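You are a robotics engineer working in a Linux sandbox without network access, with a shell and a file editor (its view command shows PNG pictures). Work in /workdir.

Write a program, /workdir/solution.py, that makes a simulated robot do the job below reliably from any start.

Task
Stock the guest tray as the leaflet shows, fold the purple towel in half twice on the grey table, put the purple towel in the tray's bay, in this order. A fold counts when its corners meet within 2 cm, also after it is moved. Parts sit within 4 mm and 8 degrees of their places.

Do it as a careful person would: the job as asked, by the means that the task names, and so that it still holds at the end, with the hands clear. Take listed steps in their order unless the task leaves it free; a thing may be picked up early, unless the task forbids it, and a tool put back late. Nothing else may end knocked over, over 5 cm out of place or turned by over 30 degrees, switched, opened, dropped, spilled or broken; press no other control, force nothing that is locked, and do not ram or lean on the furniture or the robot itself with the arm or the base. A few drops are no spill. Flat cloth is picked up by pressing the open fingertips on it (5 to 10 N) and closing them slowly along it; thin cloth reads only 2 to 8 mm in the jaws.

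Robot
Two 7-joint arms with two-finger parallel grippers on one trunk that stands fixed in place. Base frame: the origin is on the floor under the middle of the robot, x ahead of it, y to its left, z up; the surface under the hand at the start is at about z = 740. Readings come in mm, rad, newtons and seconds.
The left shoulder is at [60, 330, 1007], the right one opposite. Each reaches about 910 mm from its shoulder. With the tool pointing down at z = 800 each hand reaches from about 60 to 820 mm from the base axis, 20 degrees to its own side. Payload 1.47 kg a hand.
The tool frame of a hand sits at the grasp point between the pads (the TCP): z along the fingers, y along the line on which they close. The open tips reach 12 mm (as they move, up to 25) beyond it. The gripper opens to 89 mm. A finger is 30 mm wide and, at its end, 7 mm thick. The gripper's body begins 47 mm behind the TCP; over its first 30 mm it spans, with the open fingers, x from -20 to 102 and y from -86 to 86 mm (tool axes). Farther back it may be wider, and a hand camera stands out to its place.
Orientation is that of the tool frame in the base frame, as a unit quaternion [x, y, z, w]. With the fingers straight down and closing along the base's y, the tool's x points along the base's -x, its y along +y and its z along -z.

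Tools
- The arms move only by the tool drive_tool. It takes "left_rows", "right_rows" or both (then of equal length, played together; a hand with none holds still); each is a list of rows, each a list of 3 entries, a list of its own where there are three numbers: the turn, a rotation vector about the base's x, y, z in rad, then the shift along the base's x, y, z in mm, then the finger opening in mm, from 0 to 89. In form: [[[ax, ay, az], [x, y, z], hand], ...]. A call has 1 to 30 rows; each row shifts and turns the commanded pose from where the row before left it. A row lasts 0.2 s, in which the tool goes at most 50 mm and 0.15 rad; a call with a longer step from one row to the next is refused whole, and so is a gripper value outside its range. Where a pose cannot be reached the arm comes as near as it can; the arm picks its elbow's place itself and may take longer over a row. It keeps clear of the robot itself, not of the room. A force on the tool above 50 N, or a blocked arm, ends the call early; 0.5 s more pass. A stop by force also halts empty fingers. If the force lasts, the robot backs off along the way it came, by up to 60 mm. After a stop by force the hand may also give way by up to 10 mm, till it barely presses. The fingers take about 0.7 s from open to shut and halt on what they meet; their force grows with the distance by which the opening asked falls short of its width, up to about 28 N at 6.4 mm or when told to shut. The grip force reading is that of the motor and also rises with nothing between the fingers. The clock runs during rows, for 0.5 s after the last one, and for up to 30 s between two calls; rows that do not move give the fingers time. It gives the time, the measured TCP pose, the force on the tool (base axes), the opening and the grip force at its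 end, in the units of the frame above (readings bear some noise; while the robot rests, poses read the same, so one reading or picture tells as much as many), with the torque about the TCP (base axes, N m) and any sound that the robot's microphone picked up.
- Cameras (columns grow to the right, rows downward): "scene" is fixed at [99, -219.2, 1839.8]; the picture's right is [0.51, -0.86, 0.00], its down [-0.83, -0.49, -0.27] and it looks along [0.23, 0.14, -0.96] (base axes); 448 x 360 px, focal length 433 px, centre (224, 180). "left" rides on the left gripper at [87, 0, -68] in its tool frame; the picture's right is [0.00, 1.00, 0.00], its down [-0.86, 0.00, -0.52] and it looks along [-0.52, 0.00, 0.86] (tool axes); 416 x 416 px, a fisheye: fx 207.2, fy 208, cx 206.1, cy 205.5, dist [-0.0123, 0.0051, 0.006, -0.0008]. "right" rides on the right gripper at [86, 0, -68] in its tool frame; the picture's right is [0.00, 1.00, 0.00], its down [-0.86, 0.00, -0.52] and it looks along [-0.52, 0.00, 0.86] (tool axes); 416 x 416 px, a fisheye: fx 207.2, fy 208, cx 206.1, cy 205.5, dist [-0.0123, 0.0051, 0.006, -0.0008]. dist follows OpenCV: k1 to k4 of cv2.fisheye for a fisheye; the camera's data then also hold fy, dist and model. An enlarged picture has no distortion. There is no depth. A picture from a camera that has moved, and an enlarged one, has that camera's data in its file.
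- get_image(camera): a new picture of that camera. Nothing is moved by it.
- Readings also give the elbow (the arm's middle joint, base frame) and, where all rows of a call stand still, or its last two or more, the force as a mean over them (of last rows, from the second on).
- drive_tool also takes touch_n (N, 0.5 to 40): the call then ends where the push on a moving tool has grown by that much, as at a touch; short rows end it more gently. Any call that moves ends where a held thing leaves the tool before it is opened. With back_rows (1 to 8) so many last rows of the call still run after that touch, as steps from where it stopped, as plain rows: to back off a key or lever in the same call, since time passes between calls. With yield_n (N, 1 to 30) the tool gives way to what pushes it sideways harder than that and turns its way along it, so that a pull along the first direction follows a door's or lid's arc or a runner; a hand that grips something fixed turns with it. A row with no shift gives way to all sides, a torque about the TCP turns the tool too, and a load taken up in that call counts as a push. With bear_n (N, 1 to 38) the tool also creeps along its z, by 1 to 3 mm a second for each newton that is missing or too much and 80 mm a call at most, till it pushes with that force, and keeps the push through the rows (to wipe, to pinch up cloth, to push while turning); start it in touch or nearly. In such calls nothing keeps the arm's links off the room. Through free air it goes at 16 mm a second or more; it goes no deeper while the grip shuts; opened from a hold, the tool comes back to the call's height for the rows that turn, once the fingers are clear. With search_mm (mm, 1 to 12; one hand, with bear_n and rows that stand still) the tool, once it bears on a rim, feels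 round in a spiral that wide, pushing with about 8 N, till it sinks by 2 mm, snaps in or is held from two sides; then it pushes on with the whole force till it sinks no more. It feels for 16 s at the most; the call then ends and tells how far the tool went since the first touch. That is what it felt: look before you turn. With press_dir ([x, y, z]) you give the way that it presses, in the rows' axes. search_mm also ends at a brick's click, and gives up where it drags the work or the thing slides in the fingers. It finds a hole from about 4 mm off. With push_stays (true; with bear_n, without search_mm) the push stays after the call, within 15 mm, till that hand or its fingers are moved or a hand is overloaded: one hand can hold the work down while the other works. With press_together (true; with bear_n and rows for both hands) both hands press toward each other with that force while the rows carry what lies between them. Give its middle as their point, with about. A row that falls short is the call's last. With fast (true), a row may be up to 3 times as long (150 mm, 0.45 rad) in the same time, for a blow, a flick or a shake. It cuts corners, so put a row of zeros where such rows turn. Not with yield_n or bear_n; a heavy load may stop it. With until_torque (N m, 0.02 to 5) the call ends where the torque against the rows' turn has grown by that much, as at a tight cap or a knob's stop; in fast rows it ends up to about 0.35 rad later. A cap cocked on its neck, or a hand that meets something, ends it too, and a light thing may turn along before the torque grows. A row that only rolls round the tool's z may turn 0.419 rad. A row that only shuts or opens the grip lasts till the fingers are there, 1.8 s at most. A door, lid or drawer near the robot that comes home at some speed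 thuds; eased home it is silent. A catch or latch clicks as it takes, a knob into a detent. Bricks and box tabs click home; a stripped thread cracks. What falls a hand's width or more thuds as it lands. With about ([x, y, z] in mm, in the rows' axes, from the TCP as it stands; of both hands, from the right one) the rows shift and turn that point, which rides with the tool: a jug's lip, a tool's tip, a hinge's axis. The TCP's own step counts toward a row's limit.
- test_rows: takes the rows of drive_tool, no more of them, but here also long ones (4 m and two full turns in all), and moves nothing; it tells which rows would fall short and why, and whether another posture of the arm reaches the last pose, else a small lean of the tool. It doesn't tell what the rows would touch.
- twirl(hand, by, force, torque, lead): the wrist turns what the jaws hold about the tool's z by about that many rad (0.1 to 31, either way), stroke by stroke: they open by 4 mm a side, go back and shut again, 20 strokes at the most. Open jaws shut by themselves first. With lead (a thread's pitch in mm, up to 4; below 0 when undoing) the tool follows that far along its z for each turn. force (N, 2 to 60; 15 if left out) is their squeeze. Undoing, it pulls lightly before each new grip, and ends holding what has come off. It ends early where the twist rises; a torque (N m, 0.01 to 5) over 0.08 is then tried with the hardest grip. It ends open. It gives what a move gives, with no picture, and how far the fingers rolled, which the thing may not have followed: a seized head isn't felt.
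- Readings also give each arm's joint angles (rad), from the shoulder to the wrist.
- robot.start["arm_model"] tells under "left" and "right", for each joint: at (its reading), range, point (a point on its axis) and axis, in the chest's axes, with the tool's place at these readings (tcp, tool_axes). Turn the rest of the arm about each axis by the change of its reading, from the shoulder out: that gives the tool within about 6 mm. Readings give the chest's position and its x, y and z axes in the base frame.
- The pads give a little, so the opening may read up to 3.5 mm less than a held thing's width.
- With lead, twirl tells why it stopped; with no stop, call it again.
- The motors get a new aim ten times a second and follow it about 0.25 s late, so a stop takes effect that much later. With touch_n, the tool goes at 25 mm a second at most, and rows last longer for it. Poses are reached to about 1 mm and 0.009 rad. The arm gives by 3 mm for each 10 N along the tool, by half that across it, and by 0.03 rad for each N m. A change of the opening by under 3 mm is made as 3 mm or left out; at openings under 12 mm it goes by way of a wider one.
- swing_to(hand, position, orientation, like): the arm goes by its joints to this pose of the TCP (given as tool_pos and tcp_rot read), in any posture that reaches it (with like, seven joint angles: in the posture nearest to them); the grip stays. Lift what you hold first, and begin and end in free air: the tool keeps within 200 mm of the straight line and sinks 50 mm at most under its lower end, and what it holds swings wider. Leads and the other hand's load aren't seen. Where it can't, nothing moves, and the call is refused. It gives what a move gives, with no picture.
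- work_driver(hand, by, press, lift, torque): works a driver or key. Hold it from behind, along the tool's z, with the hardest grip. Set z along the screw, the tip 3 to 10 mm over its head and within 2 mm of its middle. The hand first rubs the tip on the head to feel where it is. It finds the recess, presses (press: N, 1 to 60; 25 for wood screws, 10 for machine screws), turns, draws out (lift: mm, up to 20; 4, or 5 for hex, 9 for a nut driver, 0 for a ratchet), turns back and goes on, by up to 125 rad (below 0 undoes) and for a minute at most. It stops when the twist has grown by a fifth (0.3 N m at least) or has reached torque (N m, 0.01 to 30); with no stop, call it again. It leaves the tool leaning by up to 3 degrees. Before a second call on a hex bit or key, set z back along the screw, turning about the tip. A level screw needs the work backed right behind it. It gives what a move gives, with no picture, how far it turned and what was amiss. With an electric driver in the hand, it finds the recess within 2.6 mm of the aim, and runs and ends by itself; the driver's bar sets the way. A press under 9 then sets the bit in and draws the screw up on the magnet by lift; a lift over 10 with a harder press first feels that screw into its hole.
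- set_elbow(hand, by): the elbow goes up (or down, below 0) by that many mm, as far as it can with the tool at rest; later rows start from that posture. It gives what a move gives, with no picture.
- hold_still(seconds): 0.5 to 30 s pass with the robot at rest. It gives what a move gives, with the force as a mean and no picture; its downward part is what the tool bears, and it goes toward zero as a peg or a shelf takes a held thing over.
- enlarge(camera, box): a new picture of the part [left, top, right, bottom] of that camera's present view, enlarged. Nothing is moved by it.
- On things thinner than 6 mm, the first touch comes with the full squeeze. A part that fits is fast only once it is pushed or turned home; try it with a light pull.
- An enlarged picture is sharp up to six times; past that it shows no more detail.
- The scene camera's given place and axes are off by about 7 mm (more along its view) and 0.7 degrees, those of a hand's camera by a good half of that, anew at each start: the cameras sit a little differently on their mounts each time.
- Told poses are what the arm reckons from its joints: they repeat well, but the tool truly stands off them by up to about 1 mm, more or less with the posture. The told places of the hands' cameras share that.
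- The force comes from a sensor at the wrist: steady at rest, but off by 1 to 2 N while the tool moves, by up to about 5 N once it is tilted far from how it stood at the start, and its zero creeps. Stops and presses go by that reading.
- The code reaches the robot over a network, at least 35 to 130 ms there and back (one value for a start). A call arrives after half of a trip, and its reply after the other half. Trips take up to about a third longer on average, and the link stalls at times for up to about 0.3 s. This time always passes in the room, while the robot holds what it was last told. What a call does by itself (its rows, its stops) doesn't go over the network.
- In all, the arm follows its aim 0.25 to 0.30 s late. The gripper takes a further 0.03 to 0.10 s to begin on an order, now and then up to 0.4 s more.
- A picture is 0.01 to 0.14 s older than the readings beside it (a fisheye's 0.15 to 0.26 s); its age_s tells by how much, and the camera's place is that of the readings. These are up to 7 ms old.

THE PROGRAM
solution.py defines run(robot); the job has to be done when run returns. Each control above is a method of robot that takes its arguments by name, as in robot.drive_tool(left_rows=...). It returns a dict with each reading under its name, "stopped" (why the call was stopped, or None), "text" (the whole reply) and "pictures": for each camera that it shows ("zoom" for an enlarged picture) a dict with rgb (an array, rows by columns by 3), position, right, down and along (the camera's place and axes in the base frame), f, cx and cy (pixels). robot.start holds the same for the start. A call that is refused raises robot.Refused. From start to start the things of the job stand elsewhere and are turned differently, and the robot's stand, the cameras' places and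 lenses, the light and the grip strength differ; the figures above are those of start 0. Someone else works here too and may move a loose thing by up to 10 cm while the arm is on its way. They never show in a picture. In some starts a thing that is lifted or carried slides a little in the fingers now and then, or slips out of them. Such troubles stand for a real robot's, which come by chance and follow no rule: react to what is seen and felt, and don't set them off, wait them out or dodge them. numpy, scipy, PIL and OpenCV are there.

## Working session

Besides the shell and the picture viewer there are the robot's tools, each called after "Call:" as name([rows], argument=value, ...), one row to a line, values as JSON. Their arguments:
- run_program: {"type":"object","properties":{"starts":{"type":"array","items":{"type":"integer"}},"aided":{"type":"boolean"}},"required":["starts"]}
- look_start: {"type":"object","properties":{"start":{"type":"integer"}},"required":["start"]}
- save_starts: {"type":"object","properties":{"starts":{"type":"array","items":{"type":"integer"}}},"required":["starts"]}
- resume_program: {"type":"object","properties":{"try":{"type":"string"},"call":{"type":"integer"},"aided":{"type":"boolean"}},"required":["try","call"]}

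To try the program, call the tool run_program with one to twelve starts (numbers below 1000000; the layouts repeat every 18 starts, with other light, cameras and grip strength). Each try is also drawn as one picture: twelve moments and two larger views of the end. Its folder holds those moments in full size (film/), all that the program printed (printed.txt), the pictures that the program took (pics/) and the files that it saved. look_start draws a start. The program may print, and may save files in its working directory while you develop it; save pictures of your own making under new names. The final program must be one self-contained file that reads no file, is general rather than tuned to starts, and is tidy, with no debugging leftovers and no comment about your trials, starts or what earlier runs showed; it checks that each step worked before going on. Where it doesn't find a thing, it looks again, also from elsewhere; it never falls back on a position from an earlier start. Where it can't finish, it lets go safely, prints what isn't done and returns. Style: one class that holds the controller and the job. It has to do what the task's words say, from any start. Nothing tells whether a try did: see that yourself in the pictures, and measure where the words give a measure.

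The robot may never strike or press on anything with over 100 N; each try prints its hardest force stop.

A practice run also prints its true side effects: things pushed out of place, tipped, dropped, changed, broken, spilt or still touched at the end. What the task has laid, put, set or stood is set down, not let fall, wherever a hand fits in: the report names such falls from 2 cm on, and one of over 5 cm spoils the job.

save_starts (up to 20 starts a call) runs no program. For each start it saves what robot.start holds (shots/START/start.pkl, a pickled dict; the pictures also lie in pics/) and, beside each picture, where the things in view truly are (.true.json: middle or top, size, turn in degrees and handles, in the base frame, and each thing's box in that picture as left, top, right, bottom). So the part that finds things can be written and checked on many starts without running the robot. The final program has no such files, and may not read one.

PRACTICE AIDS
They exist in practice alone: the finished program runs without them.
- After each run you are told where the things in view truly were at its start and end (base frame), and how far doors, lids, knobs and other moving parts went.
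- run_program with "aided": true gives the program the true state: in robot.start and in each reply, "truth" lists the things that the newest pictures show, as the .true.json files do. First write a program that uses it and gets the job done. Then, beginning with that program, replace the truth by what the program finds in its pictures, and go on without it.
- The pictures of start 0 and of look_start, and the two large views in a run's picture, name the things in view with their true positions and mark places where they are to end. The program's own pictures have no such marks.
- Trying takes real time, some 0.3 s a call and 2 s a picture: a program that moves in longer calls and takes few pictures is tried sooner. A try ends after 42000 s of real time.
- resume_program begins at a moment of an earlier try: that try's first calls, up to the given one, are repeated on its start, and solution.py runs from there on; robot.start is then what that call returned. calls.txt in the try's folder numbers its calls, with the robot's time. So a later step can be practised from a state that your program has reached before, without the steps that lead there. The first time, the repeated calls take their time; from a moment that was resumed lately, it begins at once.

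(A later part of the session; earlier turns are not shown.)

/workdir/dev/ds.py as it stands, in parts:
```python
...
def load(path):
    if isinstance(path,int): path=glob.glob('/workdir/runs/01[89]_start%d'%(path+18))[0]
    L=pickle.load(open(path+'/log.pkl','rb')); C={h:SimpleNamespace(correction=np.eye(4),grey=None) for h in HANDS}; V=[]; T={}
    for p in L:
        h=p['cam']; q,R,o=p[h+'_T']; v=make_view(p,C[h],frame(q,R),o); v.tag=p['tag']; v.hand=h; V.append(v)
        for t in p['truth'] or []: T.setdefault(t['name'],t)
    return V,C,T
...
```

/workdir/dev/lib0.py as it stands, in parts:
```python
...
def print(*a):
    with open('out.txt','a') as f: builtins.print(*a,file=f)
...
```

```bash
cd /workdir; sed -n 1,340p src/f_job.py
```

```text
# --------------------------------------------------------------------------------------------- job

class GuestTrayJob:
    """Controls the robot and does the job. A step that goes wrong raises RuntimeError."""

    def __init__(self, robot):
        self.robot = robot
        self.reading = dict(robot.start)
        self.openings = dict.fromkeys(HANDS, 89.0)
        self.cameras = {hand: SimpleNamespace(correction=np.eye(4), grey=None, lens=None) for hand in HANDS}
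        self.things = {}
        self.seats = {}
        self.seated = set()
        self.brink = None
        self.load = None
        self.slides = dict.fromkeys(THICKNESS, 0)
        self.troubles = (RuntimeError, robot.Refused)

    def work(self):
        steps = [("look over the table", self.prepare), ("stock the tray", self.stock_tray),
                 ("fold the towel", self.fold_towel), ("put the towel in the bay", self.stow_towel)]
        try:
            while steps:
                steps[0][1]()
                steps.pop(0)
        except self.troubles as trouble:
            print(f"Not done: {', '.join(name for name, _ in steps)} ({trouble}).")
        for hand in HANDS:
            try:
                self.let_go(hand)
                self.park(hand)
            except self.troubles as trouble:
                print(f"The {hand} hand is not parked ({trouble}).")

    # ------------------------------------------------------------------------------------- moving

    def pose(self, hand):
        return frame(self.reading[hand + "_tool_pos"], Rotation.from_quat(self.reading[hand + "_tcp_rot"]).as_matrix())

    def width(self, hand):
        return self.reading[hand + "_gripper_width"]

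    def is_at(self, hand, pose, slack=4):
        now = self.pose(hand)
        return np.linalg.norm((now - pose)[:3, 3]) < slack and np.linalg.norm(turn_between(now, pose)) < slack / 80

    def rows(self, paths, opening=None, step=45, swing=0.14):
        """Rows that lead the tools together through their lists of poses."""
        rows, last = {hand: [] for hand in paths}, {hand: self.pose(hand) for hand in paths}
        for index, poses in enumerate(zip(*paths.values())):
            moves = [(turn_between(last[hand], pose), (pose - last[hand])[:3, 3]) for hand, pose in zip(paths, poses)]
            count = 1 + int((np.linalg.norm(moves, axis=2) / [swing, step]).max())
            for hand, pose, move in zip(paths, poses, moves):
                grip = self.openings[hand] if opening is None else opening[index] if np.ndim(opening) else opening
                rows[hand] += [[*(np.array(move) / count).tolist(), float(grip)]] * count
                last[hand] = pose
        return rows

    def drive(self, paths, opening=None, step=45, awaited="as much as was asked", **options):
        """Play paths; tells whether an awaited stop, such as a touch, ended them."""
        rows = self.rows(paths, opening, step)
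        for first in range(0, len(next(iter(rows.values()))), 30):
            chunks = {hand: each[first:first + 30] for hand, each in rows.items()}
            self.reading = self.robot.drive_tool(**{hand + "_rows": each for hand, each in chunks.items()}, **options)
            self.openings.update({hand: each[-1][2] for hand, each in chunks.items()})
            if self.reading["stopped"]:
                if awaited in self.reading["stopped"]:
                    return True
                raise RuntimeError(self.reading["stopped"])
        return False

    def set_grip(self, hand, opening):
        self.drive({hand: [self.pose(hand)] * 2}, opening)

    def swing(self, hand, pose):
        """Go to a pose in free air by the joints, into the arm's handiest posture."""
        self.reading = self.robot.swing_to(hand=hand, position=pose[:3, 3].tolist(), like=handy_joints(hand, pose),
                                           orientation=Rotation.from_matrix(pose[:3, :3]).as_quat().tolist())
        if self.reading["stopped"]:
            raise RuntimeError(self.reading["stopped"])

    def travel(self, hand, end, opening=None, slack=4):
        """Go to a pose, passing over everything unless it is close by.

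        The left arm crosses by its joints, which keeps its elbow off the wall; the right one only if it must.
        """
        load = self.load if self.load and self.load.hand == hand else None
        landing = [shifted(end, UP * 6), end, end]
        if self.is_at(hand, end, max(25, slack)):
            self.drive({hand: landing}, opening)
        elif hand == "right":
            self.drive({hand: route(hand, self.pose(hand), end, load)[:-1] + landing}, opening)
        if not self.is_at(hand, end, slack):
            self.drive({hand: [raised(self.pose(hand), load, 50)]}, opening)
            self.swing(hand, raised(end, load, 50))
            self.drive({hand: landing})
        if not self.is_at(hand, end, slack):
            raise RuntimeError(f"the {hand} arm falls short")

    def station(self, x, y, angle, z):
        """A pose above the table, with room left between the arm and the wall."""
        limit = self.things["walls"].pose[1, 3] - 130 if "walls" in self.things else 300
        return pointing_down((x, min(y, limit), z), np.radians(angle))

    def park(self, hand):
        pose = self.station(*PARKING[hand], 1040)
        if not self.is_at(hand, pose, 30):
            self.travel(hand, pose, 89)

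    def use(self, hand):
        """Get the other hand out of this one's way."""
        self.park(HANDS[hand == "left"])

    def let_go(self, hand):
        """Set down what a hand still holds, open it and lift it clear."""
        if self.openings[hand] < self.width(hand) - 2:
            pose = self.pose(hand)
            self.drive({hand: [shifted(pose, UP * min(0, TABLE + 27 - pose[2, 3]))]}, step=3, touch_n=3)
            self.set_grip(hand, min(89, self.width(hand) + 12))
        if self.load and self.load.hand == hand:
            name, below, self.load = self.load.name, self.pose(hand) @ self.load.hold, None
            if name in PARTS:
                self.things[name].pose = levelled(name, below, self.others(name))
        self.drive({hand: [raised(self.pose(hand))]}, step=25)

    def can_do(self, plan, poses, margin=0):
        """Whether the arm reaches some poses in turn and keeps off the leaflet, the walls and the other hand."""
        path, last = [], self.pose(plan.hand)
        for pose in poses:
            path, last = path + route(plan.hand, last, pose, plan), pose
        points = np.concatenate([np.r_[outward(pose, gripper_points(50)), forearm_points(pose)] for pose in path])
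        rows = self.rows({plan.hand: path}, step=999, swing=9)[plan.hand]
        other = self.pose(HANDS[plan.hand == "left"])
        return (gaps(points, [self.things["leaflet"], self.things["walls"]]).min() > -margin
                and np.linalg.norm((points - other[:3, 3])[:, :2], axis=1).min() > 70 - margin
                and "every row is in reach" in self.robot.test_rows(**{plan.hand + "_rows": rows})["text"])

    # ------------------------------------------------------------------------------------ looking

    def look(self, hand, thing=None, margin=15):
        """A wide view from a hand, or one enlarged round a thing."""
        camera, tool = self.cameras[hand], self.pose(hand)
        if thing is None:
            reply = self.robot.get_image(camera=hand)
        else:
            pixels = project(SimpleNamespace(**{**vars(camera.lens), "tool": tool}),
                             outward(thing.pose, box_corners(thing.shape.half + [margin, margin, 0])))
            half = np.clip(np.ptp(pixels, axis=0).max() / 2, 36, 150)
            middle = np.clip((pixels.min(0) + pixels.max(0)) / 2, half, len(camera.lens.room) - half)
            reply = self.robot.enlarge(camera=hand, box=[int(edge) for edge in (*(middle - half), *(middle + half))])
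        view = make_view(next(iter(reply["pictures"].values())), camera, tool, self.width(hand))
        camera.lens = camera.lens or view
        if self.load and self.load.name == "bundle":
            view.room *= cv2.dilate(colour_map(view, "towel"), np.ones((9, 9))) < 0.5
        return view

    def others(self, name):
        return [thing for thing in self.things.values() if thing.name != name]

    def note(self, thing):
        """Take note of where a thing is; what sits in the tray goes with it, or is struck off if it has left."""
        if thing.name == "tray" and self.seated:
            move = thing.pose @ inverse(self.things["tray"].pose)
            for name in self.seated:
                self.things[name].pose = move @ self.things[name].pose
        if thing.name in self.seated and not self.sits(thing):
            self.seated.remove(thing.name)
        self.things[thing.name] = thing

    def survey(self):
        """Wide views of the whole table, by hand."""
        views = {hand: [] for hand in HANDS}
        for stations in zip(*SURVEY.values()):
            for hand, station in zip(HANDS, stations):
                self.travel(hand, self.station(*station, 935), 89, 10)
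            for hand in HANDS:
                views[hand].append(self.look(hand))
        return views

    def look_around(self, hand, place, close=()):
        """Wide views of a place from three sides, and enlarged ones of some things."""
        offset = place[:2] - SHOULDERS[hand][:2]
        x, y = SHOULDERS[hand][:2] + unit(offset) * np.clip(np.linalg.norm(offset), 300, 600)
        views = []
        for swivel in np.array([80, 0, -80]) * (1 if posture(hand, self.pose(hand))[1] > 0 else -1):
            pose = self.station(min(x, 500), y, np.degrees(heading(offset)) + swivel, 950)
            self.travel(hand, raised(pose, self.load), None if self.load else 89, 50)
            views += [self.look(hand, thing) for thing in (None, *close)]
        return views

    def search(self, name, hand):
        """Find a thing again: round where it was, and if that leaves doubt all over the table."""
        pose, others = self.things[name].pose, self.others(name)
        hints = [pose, self.seat(name)] if name in self.seats else [pose]
        if not self.load and abs(pose[1, 3] - 20) > 130:
            hand = "left" if pose[1, 3] > 0 else "right"
        self.use(hand)
        views = self.look_around(hand, pose[:3, 3])
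        thing = find(name, views, (pose[:2, 3], 170), others, hints)
        if thing.rating < PLAIN and not self.load:
            thing = best_of([thing, find(name, sum(self.survey().values(), []), TABLE_ZONE, others, hints)])
        elif name in PARTS and not beside(self.things["tray"], thing.pose[:3, 3], 0):
            self.measure_tray(hand, "tray", views, SURE)
        if thing.rating < SURE:
            raise RuntimeError(f"the {name} is not to be seen")
        self.note(thing)

    def prepare(self):
        """Bring the arms into a handy posture, true the cameras and find everything."""
        self.swing("right", pointing_down((400, -380, 1000), 0))
        self.swing("left", pointing_down((400, 290, 1000), -np.pi / 2))
        self.note(find_walls([self.look("left")]))
        views = self.survey()
        for hand in HANDS:
            calibrate_on_fingers(views[hand])
        everywhere = views["left"] + views["right"]
        self.note(find_walls(views["left"]))
        for name in ("tray", *ROUND, "soap", "dish", "rack", "board"):
            hand, zone = ("right", TRAY_ZONE) if name == "tray" else ("left", PARTS_ZONE)
            thing = find(name, views[hand], zone, self.others(name))
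            if thing.rating < SURE:
                thing = best_of([thing, find(name, everywhere, TABLE_ZONE, self.others(name))])
            self.note(thing)
            if thing.rating < SURE:
                self.search(name, hand)
            if name == "tray":
                self.note(find_leaflet(everywhere, self.things["tray"]))
        for hand, names in (("right", ["tray"]), ("left", [*ROUND, "soap", "rack"])):
            fit([self.things[name] for name in names], views[hand], list(self.things.values()), (2, 1.5, 1),
                LEVEL_DOUBT if hand == "right" else FREE_DOUBT, camera=self.cameras[hand])
        self.brink = find_brink(everywhere)
        self.seats = find_seats(self.things["tray"], views["right"])
        self.note(find_towel(everywhere, 6) or make_thing("towel", frame([*TABLE_ZONE[0], TABLE])))
        for name in PARTS:
            thing = refit_resting(name, self.things[name].pose, views["left"], self.others(name))
            if thing.rating > SURE:
                self.note(thing)

    # ----------------------------------------------------------------------------------- stocking

    def stock_tray(self):
        for _ in range(3):
            for name in PARTS:
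                self.stock(name)
            self.inspect()
            if self.seated == set(PARTS):
                return
        raise RuntimeError(f"out of place: {', '.join(set(PARTS) - self.seated)}")

    def stock(self, name):
        """Bring a part into its seat, by way of a free spot where the right hand can't do it at once."""
        last, hand, moving, lost = "it does not sit right", "right", name, False
        for attempt in range(11):
            try:
                if lost:
                    self.let_go(hand)
                    self.search(moving, hand)
                if name in self.seated or self.sits(self.things[name], min(1 + attempt / 15, LENIENCE)):
                    return self.seated.add(name)
                moving, lost = name, False
                plan = self.plan(name, True) or self.plan_room(name)
                hand, moving = plan.hand, plan.name
                if self.pick(plan):
                    if not (plan.direct and self.put(True)):
                        self.put(False)
                    self.check(hand, moving)
            except self.troubles as trouble:
                if lost and "not to be seen" in str(last):
                    raise
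                last, lost = trouble, True
        if lost or name not in self.seated:
            raise RuntimeError(f"the {name} is not in its place: {last}")

    def inspect(self):
        """Look at the stocked tray from three sides, strike off what has left its seat and give the views."""
        self.use("right")
        views = self.look_around("right", self.things["tray"].pose[:3, 3], [self.things["soap"]])
        tray = refit("tray", self.things["tray"].pose, views, self.others("tray"))
        if tray.rating > SURE:
            self.note(tray)
        else:
            self.search("tray", "right")
        for name in ("soap", *ROUND):
            thing = refit_expected(name, self.seat(name), views, self.others(name), [np.eye(4)])
            if thing.rating < SURE or not self.sits(thing, LENIENCE):
                self.search(name, "right")
        return views

    def seat(self, name):
        return self.things["tray"].pose @ self.seats[name]

    def sits(self, thing, lenience=1.0):
        return (misfit(thing.name, thing.pose, self.seat(thing.name)) <= lenience * PLAY[thing.name]).all()

    def plan(self, name, to_seat, shunned=()):
        """The best way to take a part and to set it down in its seat or at a free spot, or None."""
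        others, shunned = self.others(name), [*shunned, (self.things[name].pose, 50)]
        takes = [take for hand in HANDS for take in takings(hand, self.things[name], others)[:10]]
        plans = [plan for take in takes if to_seat and take.hand == "right"
                 for plan in placings(take, self.seat(name), others, True)[:2]]
        spots = free_spots(self.things[name], others, shunned)
        for spot in spots or [None]:
            if spot is not None:
                plans += [plan for take in takes for plan in placings(take, spot, others, False)[:1]]
            for plan in sorted(plans, key=lambda plan: plan.cost)[:20]:
                self.use(plan.hand)
                if self.can_do(plan, [plan.take, plan.put]):
                    plan.spots = spots
                    return plan
            plans = []
        return None

    def plan_room(self, name):
        """A plan to move away a loose part that keeps the hands from another."""
        thing = self.things[name]
        apart = {other: np.linalg.norm((self.things[other].pose - thing.pose)[:2, 3])
                 for other in set(PARTS) - self.seated - {name}}
        for other in sorted(apart, key=apart.get):
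            plan = apart[other] < 140 and self.plan(other, False, [(thing.pose, 150)])
            if plan:
                return plan
        raise RuntimeError("no way to take it")

    def pick(self, plan):
        """Take a part after a close look; tells whether it still lay as the plan supposed."""
        hand, name = plan.hand, plan.name
        self.travel(hand, shifted(backed(plan.take, 20), UP * 40), plan.width + plan.slack)
        before = self.things[name]
        thing = refit_resting(name, before.pose, [self.look(hand, before)], self.others(name))
        if thing.rating < SURE:
            raise RuntimeError(f"the {name} is gone")
        self.note(thing)
        take = nearest_turn(name, thing.pose, before.pose) @ inverse(plan.hold)
        if (misfit(name, thing.pose, before.pose) > (6, 6, 0.14)).any():
            return False
        self.drive({hand: [shifted(backed(take, 20), UP * 20)]})
        if self.drive({hand: [backed(take, 20), take]}, step=4, touch_n=5) and not self.is_at(hand, take):
            raise RuntimeError(f"the fingers met something at the {name}")
```

```bash
cd /workdir; sed -n 341,660p src/f_job.py
```

```text
        self.set_grip(hand, plan.width - 10)
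        if abs(self.width(hand) - plan.width + 1) > 4:
            raise RuntimeError(f"the {name} is not between the fingers")
        self.load, self.seated = plan, self.seated - {name}
        self.drive({hand: [shifted(self.pose(hand), UP * 25)]}, step=12)
        return True

    def measure_load(self, with_tray):
        """See how the held part sits in the fingers and, from the same place, where the tray is."""
        load, tool = self.load, self.pose(self.load.hand)
        guess = make_thing(load.name, tool @ load.hold)
        views = [self.look(load.hand, guess, 25)]
        slides = [tool @ frame(UP * down, turn([0, pitch, 0])) @ inverse(tool)
                  for down, pitch in ((0, 0), (7, 0), (3, 0.2), (3, -0.2))]
        thing = refit_expected(load.name, guess.pose, views, self.others(load.name), slides,
                               doubt=(5, 0.6, 5, 0.02, 0.2, 0.02), axes=tool[:3, :3])
        if thing.rating < SURE:
            raise RuntimeError(f"the {load.name} does not show in the hand")
        self.note(thing)
        load.hold = inverse(tool) @ thing.pose
        if with_tray:
            self.measure_tray(load.hand, "deck", views)

    def measure_tray(self, hand, outline, views, plain=0.5):
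        """See from here where the tray is; if that is in doubt, look from elsewhere too."""
        here, views = self.pose(hand), views + [self.look(hand)]
        seen = refit(outline, self.things["tray"].pose, views, self.others("tray"))
        if seen.rating < plain:
            self.search("tray", hand)
            self.travel(hand, here)
            seen = refit(outline, self.things["tray"].pose, views, self.others("tray"))
        if seen.rating > SURE:
            self.note(SimpleNamespace(**{**vars(self.things["tray"]), "pose": seen.pose, "rating": seen.rating}))

    def put(self, direct):
        """Lower the held part into its seat, or else at a free spot; tells whether it went down."""
        load, name, hand = self.load, self.load.name, self.load.hand
        entry = 18 if direct and name in ("rack", *ROUND) else 6
        for _ in range(6):
            load.take, others = self.pose(hand), self.others(name)
            places = [self.seat(name)] if direct else load.spots
            plan = next((plan for place in places for plan in placings(load, place, others, direct)[:6]
                         if self.can_do(plan, [plan.put], 12)), None)
            if not plan:
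                break
            self.travel(hand, shifted(plan.put, UP * (entry + 14)))
            self.measure_load(direct)
            goal = nearest_turn(name, self.seat(name) if direct else plan.goal, self.things[name].pose)
            sideways, _, angle = misfit(name, self.things[name].pose, goal)
            if sideways < 5 and angle < 0.12 and self.lower(goal, entry, direct):
                return True
        if not direct:
            raise RuntimeError(f"no room to set the {name} down")
        return False

    def lower(self, goal, entry, direct):
        """Lower the held part to a goal until it touches, and let go if it is down."""
        load, hand = self.load, self.load.hand
        put = goal @ inverse(load.hold)
        tips = outward(put, gripper_points(round(load.width)))[:, 2].min()
        drop = max(0, TABLE + TIP_FLOOR.get(load.name, 0) * direct - tips)
        limit = put[2, 3] + drop + (3 if direct and load.name == "dish" else 7)
        snug = direct and load.name in ("dish", *ROUND)
        for nudge in NUDGES if snug else NUDGES[:1]:
            aim = shifted(put, turn(UP * heading(put[:3, 1])) @ nudge)
            above, below = shifted(aim, UP * (entry + 5)), shifted(aim, UP * (drop or -2 - 4 * (not direct)))
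            for _ in range(2):
                if not self.is_at(hand, above, 0.8):
                    self.drive({hand: [above, above]}, step=10)
            self.drive({hand: [below]}, step=1.5, touch_n=3.5)
            if snug and self.pose(hand)[2, 3] > limit:
                self.drive({hand: [shifted(below, -UP * 2)]}, step=1, touch_n=7)
            if self.pose(hand)[2, 3] <= limit:
                break
            self.drive({hand: [above]}, step=10)
        else:
            return False
        self.set_grip(hand, load.width + load.slack / 2)
        self.load, self.things[load.name].pose = None, goal
        self.seated |= {load.name} if direct else set()
        self.drive({hand: [backed(self.pose(hand), 20), shifted(backed(self.pose(hand), 20), UP * 40)]}, step=15)
        return True

    def check(self, hand, name):
        """Look at a part that was set down, and at the tray if it is to sit there."""
        self.set_grip(hand, 89)
        views = [self.look(hand, self.things[name], 25)]
        if name in self.seated:
            self.measure_tray(hand, "deck", views)
        pose = self.things[name].pose
        tilts = [pose @ frame(UP * 4, turn(lean)) @ inverse(pose)
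                 for lean in ([0, 0, 0], [0.2, 0, 0], [-0.2, 0, 0], [0, 0.15, 0], [0, -0.15, 0])]
        thing = refit_expected(name, pose, views, self.others(name), tilts)
        if thing.rating < SURE:
            raise RuntimeError(f"the {name} is not where it was set down")
        self.note(thing)

    # -------------------------------------------------------------------------------------- towel

    def look_at_towel(self):
        """Find the towel from both sides, and tell how many times it is folded."""
        for _ in range(3):
            pose = self.things["towel"].pose
            x, y = np.clip(pose[:2, 3], (340, -250), (500, 200))
            for hand, side in sorted(zip(HANDS, (1, -1)), key=lambda pair: pair[1] * (self.pose(pair[0])[1, 3] - y)):
                self.travel(hand, self.station(x, y + 105 * side, 90 * side, 935), 89, 30)
            views = [self.look(hand) for hand in HANDS]
            towel = find_towel(views, 5) or find_towel(sum(self.survey().values(), []), 5)
            if not towel:
                raise RuntimeError("the towel is not to be seen")
            shares = towel.size / (2 * SHAPES["towel"].half[:2])
            folds = int((shares < 0.75).sum())
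            towel = find_towel(views, 5 + 4 * folds) or towel
            for near, view in enumerate(views):
                side = find_towel([view], 5 + 4 * folds)
                if side and np.linalg.norm(side.corners[near] - towel.corners[near]) < 18:
                    towel.corners[near] = side.corners[near]
            if folds:
                # Its white stripe may lie along the crease, so the middle is reckoned from the near edge.
                towel.pose[:2, 3] = (towel.corners[:2].mean(0) + towel.pose[:3, 0] * SHAPES["towel"].half[0] / 2)[:2]
            self.note(towel)
            if np.linalg.norm((towel.pose - pose)[:2, 3]) < 40:
                break
        return folds

    def fold_towel(self):
        last = "it does not lie right"
        for _ in range(12):
            try:
                folds = self.look_at_towel()
                if folds == 2:
                    return
                (self.fold_left if folds else self.fold_near)()
            except self.troubles as trouble:
                last = trouble
                for hand in HANDS:
                    self.let_go(hand)
        raise RuntimeError(f"the towel is not folded: {last}")

    def slide_towel(self, spot, layers):
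        """Press lightly on the towel and slide it to a spot with more room, if there is one; tells whether it did."""
        towel, others, opening = self.things["towel"], self.others("towel"), 50 if layers == 1 else 0
        if spot is None or self.slides[layers] >= 3:
            return False
        self.slides[layers] += 1
        way = inward(towel.pose, spot[:3, 3])[:2]
        lead = way / max(15, np.abs(way).max()) * (towel.size / 2 - 60)
        point = outward(towel.pose, [*lead, min(THICKNESS[layers], 22) + fingertip(opening)])
        move = spot @ inverse(towel.pose)
        options = [(hand, pointing_down(point, yaw)) for hand in HANDS for yaw in np.arange(4) * np.pi / 2]
        hand, start = min(options, key=lambda option: 3 * (layers > 1 and option[0] == "left") + sum(
            strain(option[0], pose) + crowding(pose, opening, others) for pose in (option[1], move @ option[1])))
        self.use(hand)
        self.travel(hand, start, opening)
        self.drive({hand: [start] * 5 + [move @ start] * 2}, step=8, bear_n=4)
        self.drive({hand: [shifted(self.pose(hand), UP * 40)]}, step=20)
        towel.pose = spot
        return True

    def make_room(self, tool, opening, layers):
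        """Slide the folded towel if the right hand lacks room at a pose on it; tells whether it did."""
        return self.slide_towel(room_spot(self.things["towel"], tool, opening, self.others("towel"), self.brink), layers)

    def fingertip_place(self, hand, direction):
        """Where the fingertip is that is foremost along a direction."""
        pose, width = self.pose(hand), self.width(hand)
        return outward(pose, [0, np.sign(pose[:3, 1] @ direction) * width / 2, fingertip(width)])

    def pinch(self, grips, direction, opening, lean, layers):
        """Press on the towel with one finger, and sweep a ridge up against it with the other, along a direction.

        grips gives for each hand the first finger's place and its camera's side.
        """
        openings = [opening] * 7 + closing(opening)
        paths = {hand: [pinching(at_height(place, THICKNESS[layers]), direction, side, lean, max(each, 8))
                        for each in openings] for hand, (place, side) in grips.items()}
        self.approach({hand: path[0] for hand, path in paths.items()}, opening, layers)
        self.drive(paths, openings, bear_n=7)
        self.check_hold(grips, layers)

    def scoop(self, hand, place, direction, side):
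        """Press on the folded towel with one finger, and sweep its corners up with the other along the table."""
        opening = CARRY["opening"]
        start = pinching(at_height(place, THICKNESS[4]), direction, side, 0.12, opening)
        self.approach({hand: start}, opening, 4)
        self.drive({hand: [start] * 10}, bear_n=CARRY["bear"], push_stays=True)
        tip = self.fingertip_place(hand, direction)
        openings = [opening] * 4 + closing(opening)
        leans = np.arcsin(np.clip(tip[2] - TABLE - CARRY["over"], 8, 20) / np.maximum(openings, CARRY["until"]))
        self.drive({hand: [pinching(tip, direction, side, lean, max(each, 8)) for lean, each in zip(leans, openings)]},
                   openings, bear_n=CARRY["bear"])
        self.check_hold([hand], 4)

    def approach(self, poses, opening, layers):
        """Bring the open fingers down to the towel, and see that it still lies where it did."""
        for hand, pose in poses.items():
            self.travel(hand, shifted(pose, UP * 50), opening)
        self.drive({hand: [pose] * 2 for hand, pose in poses.items()}, step=20)
        views = [self.look(hand) for hand in poses]
        if towel_misfit(self.things["towel"], views, THICKNESS[layers] + 5) > {1: 160, 2: 100, 4: 300}[layers]:
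            raise RuntimeError("the towel has moved")

    def check_hold(self, hands, layers):
        if min(self.width(hand) for hand in hands) < HELD[layers]:
            raise RuntimeError("the towel is not between the fingers")

    def release(self, sides, direction, lean, opening, floor, comb=28):
        """Open the jaws back from their foremost fingers, above a floor, and comb the held edge over with those."""
        paths = {}
        openings = np.arange(opening, max(self.width(hand) for hand in sides) + 3, -5.5)[::-1]
        for hand, side in sides.items():
            tip = self.fingertip_place(hand, direction)
            paths[hand] = [pinching([*tip[:2], max(tip[2], TABLE + floor + (each + 7) * np.sin(lean))],
                                    direction, side, lean, each) for each in openings]
        if self.drive(paths, openings, awaited="left the tool"):
            self.drive({hand: path[-1:] * 3 for hand, path in paths.items()}, opening, step=15)
        self.drive({hand: [shifted(path[-1], UP * up - direction * comb) for up in (2, 90)]
                    for hand, path in paths.items()}, step=20)

    def turn_over(self, ends, direction, leans, rise):
        """Lead the pinched edge in an arc to where each hand's end and camera's side are given."""
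        paths = {}
        for hand, (end, side) in ends.items():
            start = backed(self.pose(hand), -fingertip(0))[:3, 3]
            paths[hand] = [pinching(start + (end - start) * (1 - np.cos(angle)) / 2 + UP * rise * np.sin(angle),
                                    direction, side, np.interp(angle, (0, np.pi), leans))
                           for angle in np.linspace(0, np.pi, 11)[1:]]
        # The last stretch is a call of its own, so that the elbows can make way for it.
        for stretch in (slice(8), slice(8, None)):
            self.drive({hand: path[stretch] for hand, path in paths.items()}, step=30)

    def fold_near(self):
        """Lay the far edge on the near one with both hands, unless room has to be made for that first."""
        towel = self.things["towel"]
        if self.slide_towel(towel_spot(towel, self.others("towel"), self.brink), 1):
            return
        near_left, near_right, far_right, far_left = towel.corners
        ahead, left = towel.pose[:3, 0], towel.pose[:3, 1]
        self.pinch({"left": (far_left - 25 * left - 35 * ahead, -1),
                    "right": (far_right + 25 * left - 35 * ahead, 1)}, -ahead, 45, 0, 1)
        self.turn_over({"left": (at_height(near_left - (25 - FOLD["shift"] + FOLD["narrow"]) * left + 43 * ahead, 17), -1),
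                        "right": (at_height(near_right + (25 + FOLD["shift"] + FOLD["narrow"]) * left + 43 * ahead, 17), 1)}, -ahead, (0, -0.1), 95)
        self.check_hold(HANDS, 1)
        self.release({"left": 1, "right": -1}, ahead, 0.1, 47, 7)
        towel.pose = shifted(towel.pose, -ahead * towel.size[0] / 4)

    def fold_left(self):
        """Lay the right edge on the left one, unless room has to be made for that first."""
        towel, hand = self.things["towel"], "right"
        near_left, near_right = towel.corners[:2]
        left = unit(near_left - near_right)
        ahead = np.cross(left, UP)
        place = near_right + 75 * ahead + FOLD["reach"] * left
        if self.make_room(pinching(at_height(place, 6), left, -1, 0.1, 60), 60, 2):
            return
        self.use(hand)
        self.pinch({hand: (place, -1)}, left, FOLD["reach"] + 10, 0.1, 2)
        end = near_left + (75 + FOLD["ahead"]) * ahead - (FOLD["reach"] - FOLD["more"]) * left
        self.turn_over({hand: (at_height(end, 30), -1)}, left, (0.1, -0.3), 70)
        self.check_hold([hand], 2)
        self.release({hand: 1}, -left, 0.3, 68, 14)
        towel.pose = shifted(towel.pose, left * 62)

    def stow_towel(self):
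        last = "it does not lie in the bay"
        for _ in range(3):
            try:
                self.carry_towel()
            except self.troubles as trouble:
                last = trouble
                self.let_go("right")
            towel = find_towel(self.inspect(), 22)
            off = np.abs(inward(self.things["tray"].pose, towel.pose[:3, 3]) - BAY)[:2] if towel else np.inf
            if np.all(off < (45, 55)):
                self.note(towel)
                return self.stock_tray() if self.seated != set(PARTS) else None
            if np.all(off < 110):
                break
            self.fold_towel()
        raise RuntimeError(f"the towel is not stowed: {last}")

    def carry_towel(self):
        """Scoop up the folded towel by its four corners, and trail it into the bay."""
        hand, others = "right", [thing for thing in self.others("towel") if thing.name != "tray"]
        while True:
            towel = self.things["towel"]
            place, direction = towel.corners[0] + towel.pose[:3, :3] @ SCOOP, towel.pose[:3, :3] @ DIAGONAL
            if not self.make_room(pinching(at_height(place, 12), direction, -1, 0.12, 79), 79, 4):
                break
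            self.look_at_towel()

        def cost(side, way):
            path, _ = laying(self.things["tray"].pose, side, way)
            poses = [pinching(at_height(place, 30), direction, side, CARRY["lean"]), *path]
            # Its spine should not hang over the bottles.
            return sum(strain(hand, pose) / 3 + crowding(pose, 55, others) for pose in poses) + 0.5 * way

        side, way = min(product((-1, 1), repeat=2), key=lambda option: cost(*option))
        self.use(hand)
        self.scoop(hand, place, direction, side)
        self.load = SimpleNamespace(name="bundle", hand=hand, hold=frame(UP * 100))
        self.drive({hand: [shifted(self.pose(hand), direction * out + UP * up) for out, up in LIFTING]}, step=20)
        self.travel(hand, raised(laying(self.things["tray"].pose, side, way)[0][0], self.load))
        self.check_hold([hand], 4)
        self.measure_tray(hand, "tray", [], 0.42)
        path, direction = laying(self.things["tray"].pose, side, way)
        self.travel(hand, raised(path[0], self.load))
        self.drive({hand: path + path[-1:]}, step=15)
        self.load = None
        self.release({hand: side}, direction, 0.15, 55, 13, 0)


def run(robot):
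    GuestTrayJob(robot).work()
```

```bash
cd /workdir; cat dev/debug.py; cat dev/arm.py
```

```text
# ---- dev only
import pickle, time, traceback, builtins
def log(*a):
    with open('out.txt','a') as f: builtins.print(*a,file=f)
np.set_printoptions(precision=1,suppress=True,linewidth=200)
NAMES={'dish':'white soap dish','rack':'bamboo soap rack','soap':'orange guest soap','mug':'blue tooth mug','green':'green guest bottle','pink':'pink guest bottle','yellow':'yellow guest bottle','tray':'bamboo guest tray','board':'toiletries board','towel':'purple towel','leaflet':'guest tray leaflet'}
def fk(m,q):
    P=np.array(m['point'],float); A=np.array(m['axis'],float)
    for i in range(7):
        r=turn(A[i]*(q[i]-m['at'][i])); P[i+1:]=(P[i+1:]-P[i])@r.T+P[i]; A[i+1:]=A[i+1:]@r.T
    return P,A
class Spy:
    elbow=wrist=0
    def __init__(s,robot): s.r=robot; s.start=robot.start; s.Refused=robot.Refused; s.calls=0; s.truth={}; s.pics=0
    def __getattr__(s,k):
        def call(**a):
            s.calls+=1; r=getattr(s.r,k)(**a); s.last=r
            if k in('get_image','enlarge'):
                T=r.get('truth') or []; T=T['things'] if isinstance(T,dict) else T
                s.truth={t['name']:t for t in T} if k=='get_image' and a['camera']=='scene' else {**s.truth,**{t['name']:t for t in T}}
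            if 'left_joint angles' in r and 'arm_model' in s.start:
                P,A=fk(s.start['arm_model']['left'],r['left_joint angles']); e=max((P[3]+150*A[3])[1],0); w=(P[5]+120*A[5])[1]
                s.elbow=max(s.elbow,e); s.wrist=max(s.wrist,w)
                if k not in('get_image','enlarge','test_rows') and ('left_rows' in a or a.get('hand')=='left'):
                    with open('joints.txt','a') as f: builtins.print('c%d t%.0f %s'%(s.calls,r['clock'],k[:5]),'tool %4d %4d %4d'%tuple(r['left_tool_pos']),'q',' '.join('%5.2f'%x for x in r['left_joint angles']),'elbow %4d %4d %4d'%tuple(r['left_elbow']),'bulge %d %d'%(e,w),(r.get('stopped') or '')[:50],file=f)
            if r.get('stopped'): log('      stop:',r['stopped'][:70])
            if k=='test_rows' and 'every row' not in r['text']: log('      test:',r['text'][:150])
            if 'sound' in r and r['sound']: log('      sound:',r['sound'])
            return r
        return call
class Debug(GuestTrayJob):
    depth=0
    def look(s,hand,*a,**k):
        v=super().look(hand,*a,**k); r=s.robot
        pickle.dump(dict(n=r.pics,hand=hand,picture=next(iter(r.last['pictures'].values())),tool=v.tool,width=s.width(hand),correction=v.camera.correction.copy(),grey=v.camera.grey,
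                         things={n:t.pose for n,t in s.things.items()},truth=dict(r.truth),clock=s.reading['clock']),open('views.pkl','ab'))
        r.pics+=1; return v
    def note(s,t):
        super().note(t); s.tell(t)
    def tell(s,t):
        T=s.robot.truth.get(NAMES.get(t.name)); e=''
        if T and t.name=='towel': e='size %s '%t.size+('err %s'%(t.corners-T['own_corners'])[:,:2].round().astype(int).tolist() if t.size[0]>260 else 'c0 err %s '%(t.corners[0]-T['own_corners'][0])[:2]+s.stack())
        elif T and t.name=='leaflet': e='err %s'%(t.pose[:2,3]-T['centre'][:2]+[96.5,0])
        elif T: e='err %s tilt %.0f/%s yaw %.1f'%((t.pose[:3,3]-T['centre'])[:3 if t.name in PARTS else 2],np.degrees(np.arccos(min(1,t.pose[2,2]))),T['tilt'],(np.degrees(heading(t.pose[:3,0]))-T['yaw']+90)%180-90 if t.name not in ROUND else 0)
        log('    pic%d %s %s yaw %.0f r%.2f'%(s.robot.pics-1,t.name,t.pose[:3,3],np.degrees(heading(t.pose[:3,0])),t.rating),e)
        pickle.dump(dict(n=s.robot.pics-1,name=t.name,pose=t.pose),open('notes.pkl','ab'))
    def stack(s):
        T=s.robot.truth.get('purple towel')
        if not T: return ''
        c=np.array(T['own_corners']); m=np.array(T['centre']); g=m-c.mean(0); sp=np.linalg.norm((c[:,None]-c[None])[...,:2],axis=2).max()
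        an=heading(g)+np.arctan2(61,86) if sp<100 else heading(c[0]-c[1])-np.pi/2; L=(c-c[0])@turn(UP*an)
        if sp>100: return 'HALF left %s right %s top %d'%((L[3]-L[0]).round(),(L[2]-L[1]).round(),T['top_z']-740)
        out=' '.join('%3d,%3d,%2d'%(*L[i,:2],c[i,2]-740) for i in(0,3,2,1))+' top %d SPREAD %.0f at %s %.0fdeg'%(T['top_z']-740,sp,c[0,:2],np.degrees(an))
        tr=s.things['tray'].pose
        if abs(inward(tr,m)[:2]).max()<140: out+=' BAY mid %s c0 %s turn %.0f'%(inward(tr,m).round(),inward(tr,c[0]).round(),np.degrees(wrap(an-heading(tr[:3,0])-np.pi/2)))
        return out
    def check_hold(s,hands,n):
        log('    hold',[(s.width(h),s.reading[h+'_grip_force'],round(s.pose(h)[2,3])) for h in hands]); super().check_hold(hands,n)
    def peek(s,tag,h='right'):
        s.look(h); T=s.robot.truth['purple towel']; tr=s.things['towel'].pose; t=inward(tr,backed(s.pose(h),-25)[:3,3]); c=inward(tr,T['own_corners'])[[0,3,2,1]]
        log('    PEEK %-7s w%4.1f tips %4d%4d%4d |'%(tag,s.width(h),*t),' |'.join('%4d%4d%4d'%tuple(x.round()) for x in c),'| mid',inward(tr,T['centre']).round(),'top %d'%(T['top_z']-740))
    def pinch(s,grips,*a):
        super().pinch(grips,*a)
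    def scoop(s,h,place,u,side):
        s.peek('before'); log('   scoop side',side); d=s.drive
        def dr(p,*a,**k):
            r=d(p,*a,**k)
            if 'bear_n' in k: log('    BEAR first %.1f second %.1f lean %.2f'%(s.fingertip_place(h,u)[2]-740,s.fingertip_place(h,-u)[2]-740,np.linalg.norm(posture(h,s.pose(h))[0])),s.reading[h+'_ft_force'],s.reading[h+'_grip_force'])
            return r
        s.drive=dr
        try: super().scoop(h,place,u,side)
        finally: del s.drive
        s.peek('pinched')
    def final(s):
        s.travel('right',s.station(*np.clip(s.things['tray'].pose[:2,3],(340,-520),(480,0)),0,935),89); s.look('right'); log('FINAL',s.stack())
    def slide_towel(s,spot,n):
        if spot is not None: log('    SLIDE',n,(spot-s.things['towel'].pose)[:2,3])
        return super().slide_towel(spot,n)
    def release(s,sides,*a):
        if len(a)==5: s.bpeek('down'); log('   side',sides)
        super().release(sides,*a)
        if len(a)==5: s.bpeek('free')
    def quick(s):
        T=s.robot.start['truth']; T={t['name']:t for t in (T['things'] if isinstance(T,dict) else T)}
        s.swing("right", pointing_down((400, -380, 1000), 0)); s.swing("left", pointing_down((400, 290, 1000), -np.pi / 2)); s.note(find_walls([s.look("left")]))
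        views=s.survey(); T.update(s.robot.truth)
        for h in HANDS: calibrate_on_fingers(views[h])
        for n in('tray','board'): s.things[n]=make_thing(n,frame([*T[NAMES[n]]['centre'][:2],TABLE],turn(UP*np.radians(T[NAMES[n]]['yaw']))))
        for n in ROUND: s.things[n]=make_thing(n,frame(T[NAMES[n]]['centre'])) if T[NAMES[n]]['centre'][2]>775 else make_thing(n,frame([500,900,700]))
        s.things['leaflet']=make_thing('leaflet',frame(np.r_[T[NAMES['leaflet']]['centre'][:2],TABLE]-[96.5,0,0])); s.brink=T['grey table']['top'][0]-415
        fit([s.things['tray']],views['right'],[],(3,2,1.5,1),LEVEL_DOUBT,camera=s.cameras['right'])
        R={n:s.things.pop(n) for n in ROUND}; s.note(find_towel(views['left']+views['right'],6)); s.fold_towel(); s.things.update(R); s.carry_towel()
    def stock_tray(s):
        if not CFG.get('towel'): super().stock_tray()
    def lower(s,goal,entry,direct):
        if direct and CFG.get('offset') and s.load.name in('dish',*ROUND) and s.load.name not in CFG: CFG[s.load.name]=1; goal=shifted(goal,goal[:3,1]*CFG['offset'])
        return super().lower(goal,entry,direct)
    def measure_tray(s,h,*a):
        if s.load and s.load.name=='bundle': s.bpeek('hang')
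        super().measure_tray(h,*a)
    def inspect(s):
        if CFG.get('towel'): s.seated=set(PARTS); return s.look_around('right',s.things['tray'].pose[:3,3])
        v=super().inspect()
        for n in('soap',*ROUND):
            t=refit_expected(n,s.seat(n),v,s.others(n),[np.eye(4)]); log('    inspect',n,'r%.2f'%t.rating,misfit(n,t.pose,s.seat(n))*[1,1,57.3])
        return v
    def prepare(s):
        super().prepare()
        for n in('tray','board'): s.tell(s.things[n])
        for h in HANDS: log('   cam',h,s.cameras[h].correction[:3,3],1e3*Rotation.from_matrix(s.cameras[h].correction[:3,:3]).as_rotvec())
    def plan(s,*a):
        p=super().plan(*a)
        if p: log('   plan',p.name,p.hand,'direct' if p.direct else p.goal[:3,3],'cost %.1f w%.0f/%.0f'%(p.cost,p.width,p.slack),'lean/swivel',np.array([[np.linalg.norm(posture(p.hand,q)[0]),posture(p.hand,q)[1]] for q in(p.take,p.put)]).ravel())
        return p
    def set_grip(s,h,o):
        super().set_grip(h,o); log('    grip %.0f -> %.1f %.0fN'%(o,s.width(h),s.reading[h+'_grip_force']),s.pose(h)[:3,3],'F',s.reading[h+'_ft_force'])
    def measure_load(s,*a):
        old=s.load.hold; super().measure_load(*a)
        log('    hold change',(s.load.hold-old)[:3,3],np.degrees(turn_between(old,s.load.hold)))
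    def drive(s,paths,*a,**k):
        r=super().drive(paths,*a,**k)
        if 'touch_n' in k or k.get('step')==10:
            for h,p in paths.items(): log('    ','touch' if 'touch_n' in k else 'servo',r,(s.pose(h)-p[-1])[:3,3],1e3*turn_between(p[-1],s.pose(h)),'F',s.reading[h+'_ft_force'])
        return r
    def check(s,h,n):
        super().check(h,n); log('    misfit',misfit(n,s.things[n].pose,s.seat(n))*[1,1,57.3],n in s.seated)
def bpeek(s,tag):
    h='right'; s.look(h); T=s.robot.truth['purple towel']; tr=s.things['tray'].pose@frame(BAY,turn(UP*np.pi/2)); c=inward(tr,T['own_corners'])[[0,3,2,1]]
    if c[0,1]*0+(c[:,0].mean()-inward(tr,T['centre'])[0])>0 and not hasattr(s,'flip'): s.flip=True
    s.flip=getattr(s,'flip',False)
    if s.flip: tr=tr@frame(rotation=turn(UP*np.pi)); c=inward(tr,T['own_corners'])[[0,3,2,1]]
    t=inward(tr,backed(s.pose(h),-fingertip(s.width(h)))[:3,3]); sp=np.linalg.norm((c[:,None]-c[None])[...,:2],axis=2).max()
    log('    PEEK %-7s w%4.1f F%5.1f tips %4d%4d%4d |'%(tag,s.width(h),s.reading[h+'_ft_force'][2],*t),' |'.join('%4d%4d%4d'%tuple(x.round()) for x in c),'| mid',inward(tr,T['centre']).round(),'top %d S%.0f'%(T['top_z']-747,sp))
Debug.bpeek=bpeek

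def traced(name):
    f=getattr(Debug,name)
    def g(s,*a,**k):
        log('%s%s %s [t%.0f c%d cpu%.0f]'%(' '*s.depth,name,' '.join(str(x) for x in a if isinstance(x,(str,bool,int))),s.reading['clock'],s.robot.calls,time.process_time())); s.depth+=1
        try: return f(s,*a,**k)
        except Exception as e:
            if not hasattr(e,'told'): e.told=1; log('  !! TROUBLE',repr(e)[:200])
            raise
        finally: s.depth-=1
    setattr(Debug,name,g)
for name in 'prepare stock pick put search let_go swing feel fold_towel stow_towel arrange_towel inspect fold_near fold_left carry_towel pinch release look_at_towel'.split():
    if hasattr(Debug,name): traced(name)
CFG={}
_tm=towel_misfit
def towel_misfit(*a):
    r=_tm(*a); log('    stretch %.0f'%r); return r
def run(robot):
    if 'state' not in CFG: CFG.update(CFGS.get(round(float(robot.start['pictures']['scene']['position'][0]+robot.start['pictures']['scene']['position'][1]),1),{}))
    CARRY.update(CFG.get('carry',{})); FOLD.update(CFG.get('fold',{})); log('CFG',{k:v for k,v in CFG.items() if k!='state'})
    job=Debug(Spy(robot))
    try:
        if 'state' in CFG:
            import base64; S=pickle.loads(base64.b64decode(CFG['state'])); job.things={n:make_thing(n,p) for n,p in S['things'].items()}; job.brink=S['brink']
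            for h in HANDS: job.cameras[h].correction,job.cameras[h].grey=S[h]
            job.seats={n:inverse(S['things']['tray'])@S['things'][n] for n in PARTS if n in S['things']}; job.seated=set(job.seats)
            for name in CFG['steps']: getattr(job,name)()
        elif CFG.get('xp'): getattr(job,CFG['xp'])()
        elif CFG.get('towel'): job.quick()
        else: job.work()
    except Exception: log(traceback.format_exc()); builtins.print('CRASH')
    log('END t%.0f calls %d pics %d cpu %.0f'%(job.reading['clock'],job.robot.calls,job.robot.pics,time.process_time()),'left bulges %.0f %.0f'%(job.robot.elbow,job.robot.wrist))
import pickle,numpy as np,glob
exec(''.join(open(f).read() for f in sorted(glob.glob('/workdir/src/[a-e]_*.py'))))
np.set_printoptions(precision=2,suppress=True,linewidth=200)
M=pickle.load(open('/workdir/shots/3/start.pkl','rb'))['arm_model']
def rot(a,t):
    K=np.array([[0,-a[2],a[1]],[a[2],0,-a[0]],[-a[1],a[0],0]]); return np.eye(3)+np.sin(t)*K+(1-np.cos(t))*K@K
def fk(q,m=M['left']):
    P=np.array(m['point']+[m['tcp']],float); A=np.array(m['axis'],float); A/=np.linalg.norm(A,axis=1)[:,None]; R=np.array(m['tool_axes']).T
    for i in range(7):
        r=rot(A[i],q[i]-m['at'][i]); P[i+1:]=(P[i+1:]-P[i])@r.T+P[i]; A[i+1:]=A[i+1:]@r.T; R=r@R
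    P=P+[0,0,1007]; return frame(P[7],R),P,A
def jac(q):
    T,P,A=fk(q); return T,np.r_[np.cross(A,P[7]-P[:7]).T/1000,A.T]
def step(q,goal,like=None,n=3):
    for _ in range(n):
        T,J=jac(q); e=np.r_[(goal-T)[:3,3]/1000,turn_between(T,goal)]; Ji=J.T@np.linalg.inv(J@J.T+1e-5*np.eye(6)); d=Ji@e
        if like is not None: d+=0.5*(np.eye(7)-Ji@J)@(like-q)
        q=q+d*min(1,0.4/np.abs(d).max())
    return q
def info(q):
    T,P,A=fk(q); arm=turn(UP*bearing('left',backed(T,250)[:3,3]))
    return P[3],(P[3]+150*A[3])[1],(P[5]+120*A[5])[1],(SHOULDERS['left']-P[3])@arm[:,1]
def drive(q,poses):
    worst=0
    for p in poses:
        T=fk(q)[0]; w=turn_between(T,p); d=(p-T)[:3,3]; n=1+int(max(np.linalg.norm(w)/.12,np.linalg.norm(d)/25))
        for k in range(1,n+1):
            q=step(q,frame(T[:3,3]+d*k/n,turn(w*k/n)@T[:3,:3]),n=2); worst=max(worst,info(q)[1])
    return q,worst
def at(x,y,z,sw): return pointing_down((x,y,z),bearing('left',np.array([x,y,z]))+sw)
```

```bash
cd /workdir; python3 -c "
import pickle
s=pickle.load(open('shots/3/start.pkl','rb'))
print(s.keys()); 
import pprint; pprint.pprint(s['arm_model'],width=200)
print(s.get('chest position'), s.get('chest axes'))
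"; cat dev/t42.py 2>/dev/null || find . -name t42.py; ls runs | tail -15; ls shots | wc -l; ls shots | tr '\n' ' '
```

```text
dict_keys(['stopped', 'text', 'clock', 'left_tool_pos', 'left_tcp_rot', 'left_ft_force', 'left_moment', 'left_gripper_width', 'left_grip_force', 'left_joint angles', 'left_elbow', 'right_tool_pos', 'right_tcp_rot', 'right_ft_force', 'right_moment', 'right_gripper_width', 'right_grip_force', 'right_joint angles', 'right_elbow', 'chest position', 'chest axes', 'head pan, tilt', 'pictures', 'arm_model'])
{'left': {'at': [0.69202, -0.22044, -0.23632, 2.1293, -0.05411, 1.22749, -2.66233],
          'axis': [[0.0, 0.0, -1.0], [0.6381, 0.7699, 0.0], [0.1684, -0.1395, -0.9758], [0.4445, 0.8943, -0.0512], [-0.8353, 0.4345, 0.3368], [0.4614, 0.8872, -0.0002], [0.0004, 0.0001, 1.0]],
          'point': [[60.0, 330.0, 0.0], [60.0, 330.0, 0.0], [10.7, 370.9, 285.9], [56.9, 348.6, 297.1], [368.0, 191.5, 254.6], [368.0, 191.5, 254.6], [435.4, 156.4, 157.6]],
          'range': [[-3.05433, 3.05433], [-2.02458, 2.05949], [-3.05433, 3.05433], [-0.05236, 3.15905], [-3.05433, 3.05433], [-1.65806, 3.10669], [-3.05433, 3.05433]],
          'slides': [False, False, False, False, False, False, False],
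          'tcp': [435.4, 156.4, 7.8],
          'tool_axes': [[-1.0, 0.0003, 0.0004], [0.0003, 1.0, -0.0001], [-0.0004, -0.0001, -1.0]]},
 'right': {'at': [1.44496, -0.48066, -0.83846, 2.02877, -0.3536, 1.45543, -2.43089],
           'axis': [[0.0, 0.0, 1.0], [-0.9921, 0.1255, 0.0], [-0.058, -0.4587, 0.8867], [-0.5806, 0.7381, 0.3438], [0.7541, 0.6467, -0.1148], [-0.651, 0.7591, -0.0002], [0.0005, 0.0001, -1.0]],
           'point': [[60.0, -330.0, 0.0], [60.0, -330.0, 0.0], [43.0, -464.4, 259.8], [85.6, -438.4, 276.0], [367.7, -231.9, 309.0], [367.7, -231.9, 309.0], [425.4, -182.4, 212.0]],
           'range': [[-3.05433, 3.05433], [-2.02458, 2.05949], [-3.05433, 3.05433], [-0.05236, 3.15905], [-3.05433, 3.05433], [-1.65806, 3.10669], [-3.05433, 3.05433]],
           'slides': [False, False, False, False, False, False, False],
           'tcp': [425.5, -182.4, 62.2],
           'tool_axes': [[-1.0, 0.0019, -0.0005], [0.0019, 1.0, 0.0001], [0.0005, 0.0001, -1.0]]}}
[-0.1, 0.1, 1007.0] [[1.0, -0.0004, 0.0], [0.0004, 1.0, 0.0], [0.0, 0.0, 1.0]]
exec(open('/workdir/dev/arm.py').read())
import re
def rows(n):
    out=[]
    for l in open('/workdir/runs/%s/joints.txt'%n):
        w=l.split(); out.append((w[0],w[2],np.array(w[8:15],float)))
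    return out
if __name__=='__main__':
  seen=set()
  for n in('063_start42','063_start52','063_start44'):
    for c,k,q in rows(n):
        if k!='swing': continue
        T=fk(q)[0]; key=tuple((T[:3,3]/30).round())+(round(q[6]),)
        if key in seen: continue
        seen.add(key); l=np.array(handy_joints('left',T)); s=step(step(q,T,l,40),T); p=step(l,T,None,25)
        print(c,T[:3,3].round(),'act',q,'d%.2f'%np.linalg.norm(q-l),'near',s[:3],'d%.2f'%np.linalg.norm(s-l),'proj',p[:3],'like',l[:3])
062_start13
062_start15
062_start3
063_start37
063_start39
063_start41
063_start42
063_start43
063_start44
063_start45
063_start46
063_start48
063_start49
063_start50
063_start52
28
0 1 10 107 11 12 125 13 14 143 15 16 161 17 179 197 2 3 35 4 5 53 6 7 71 8 89 9 
```

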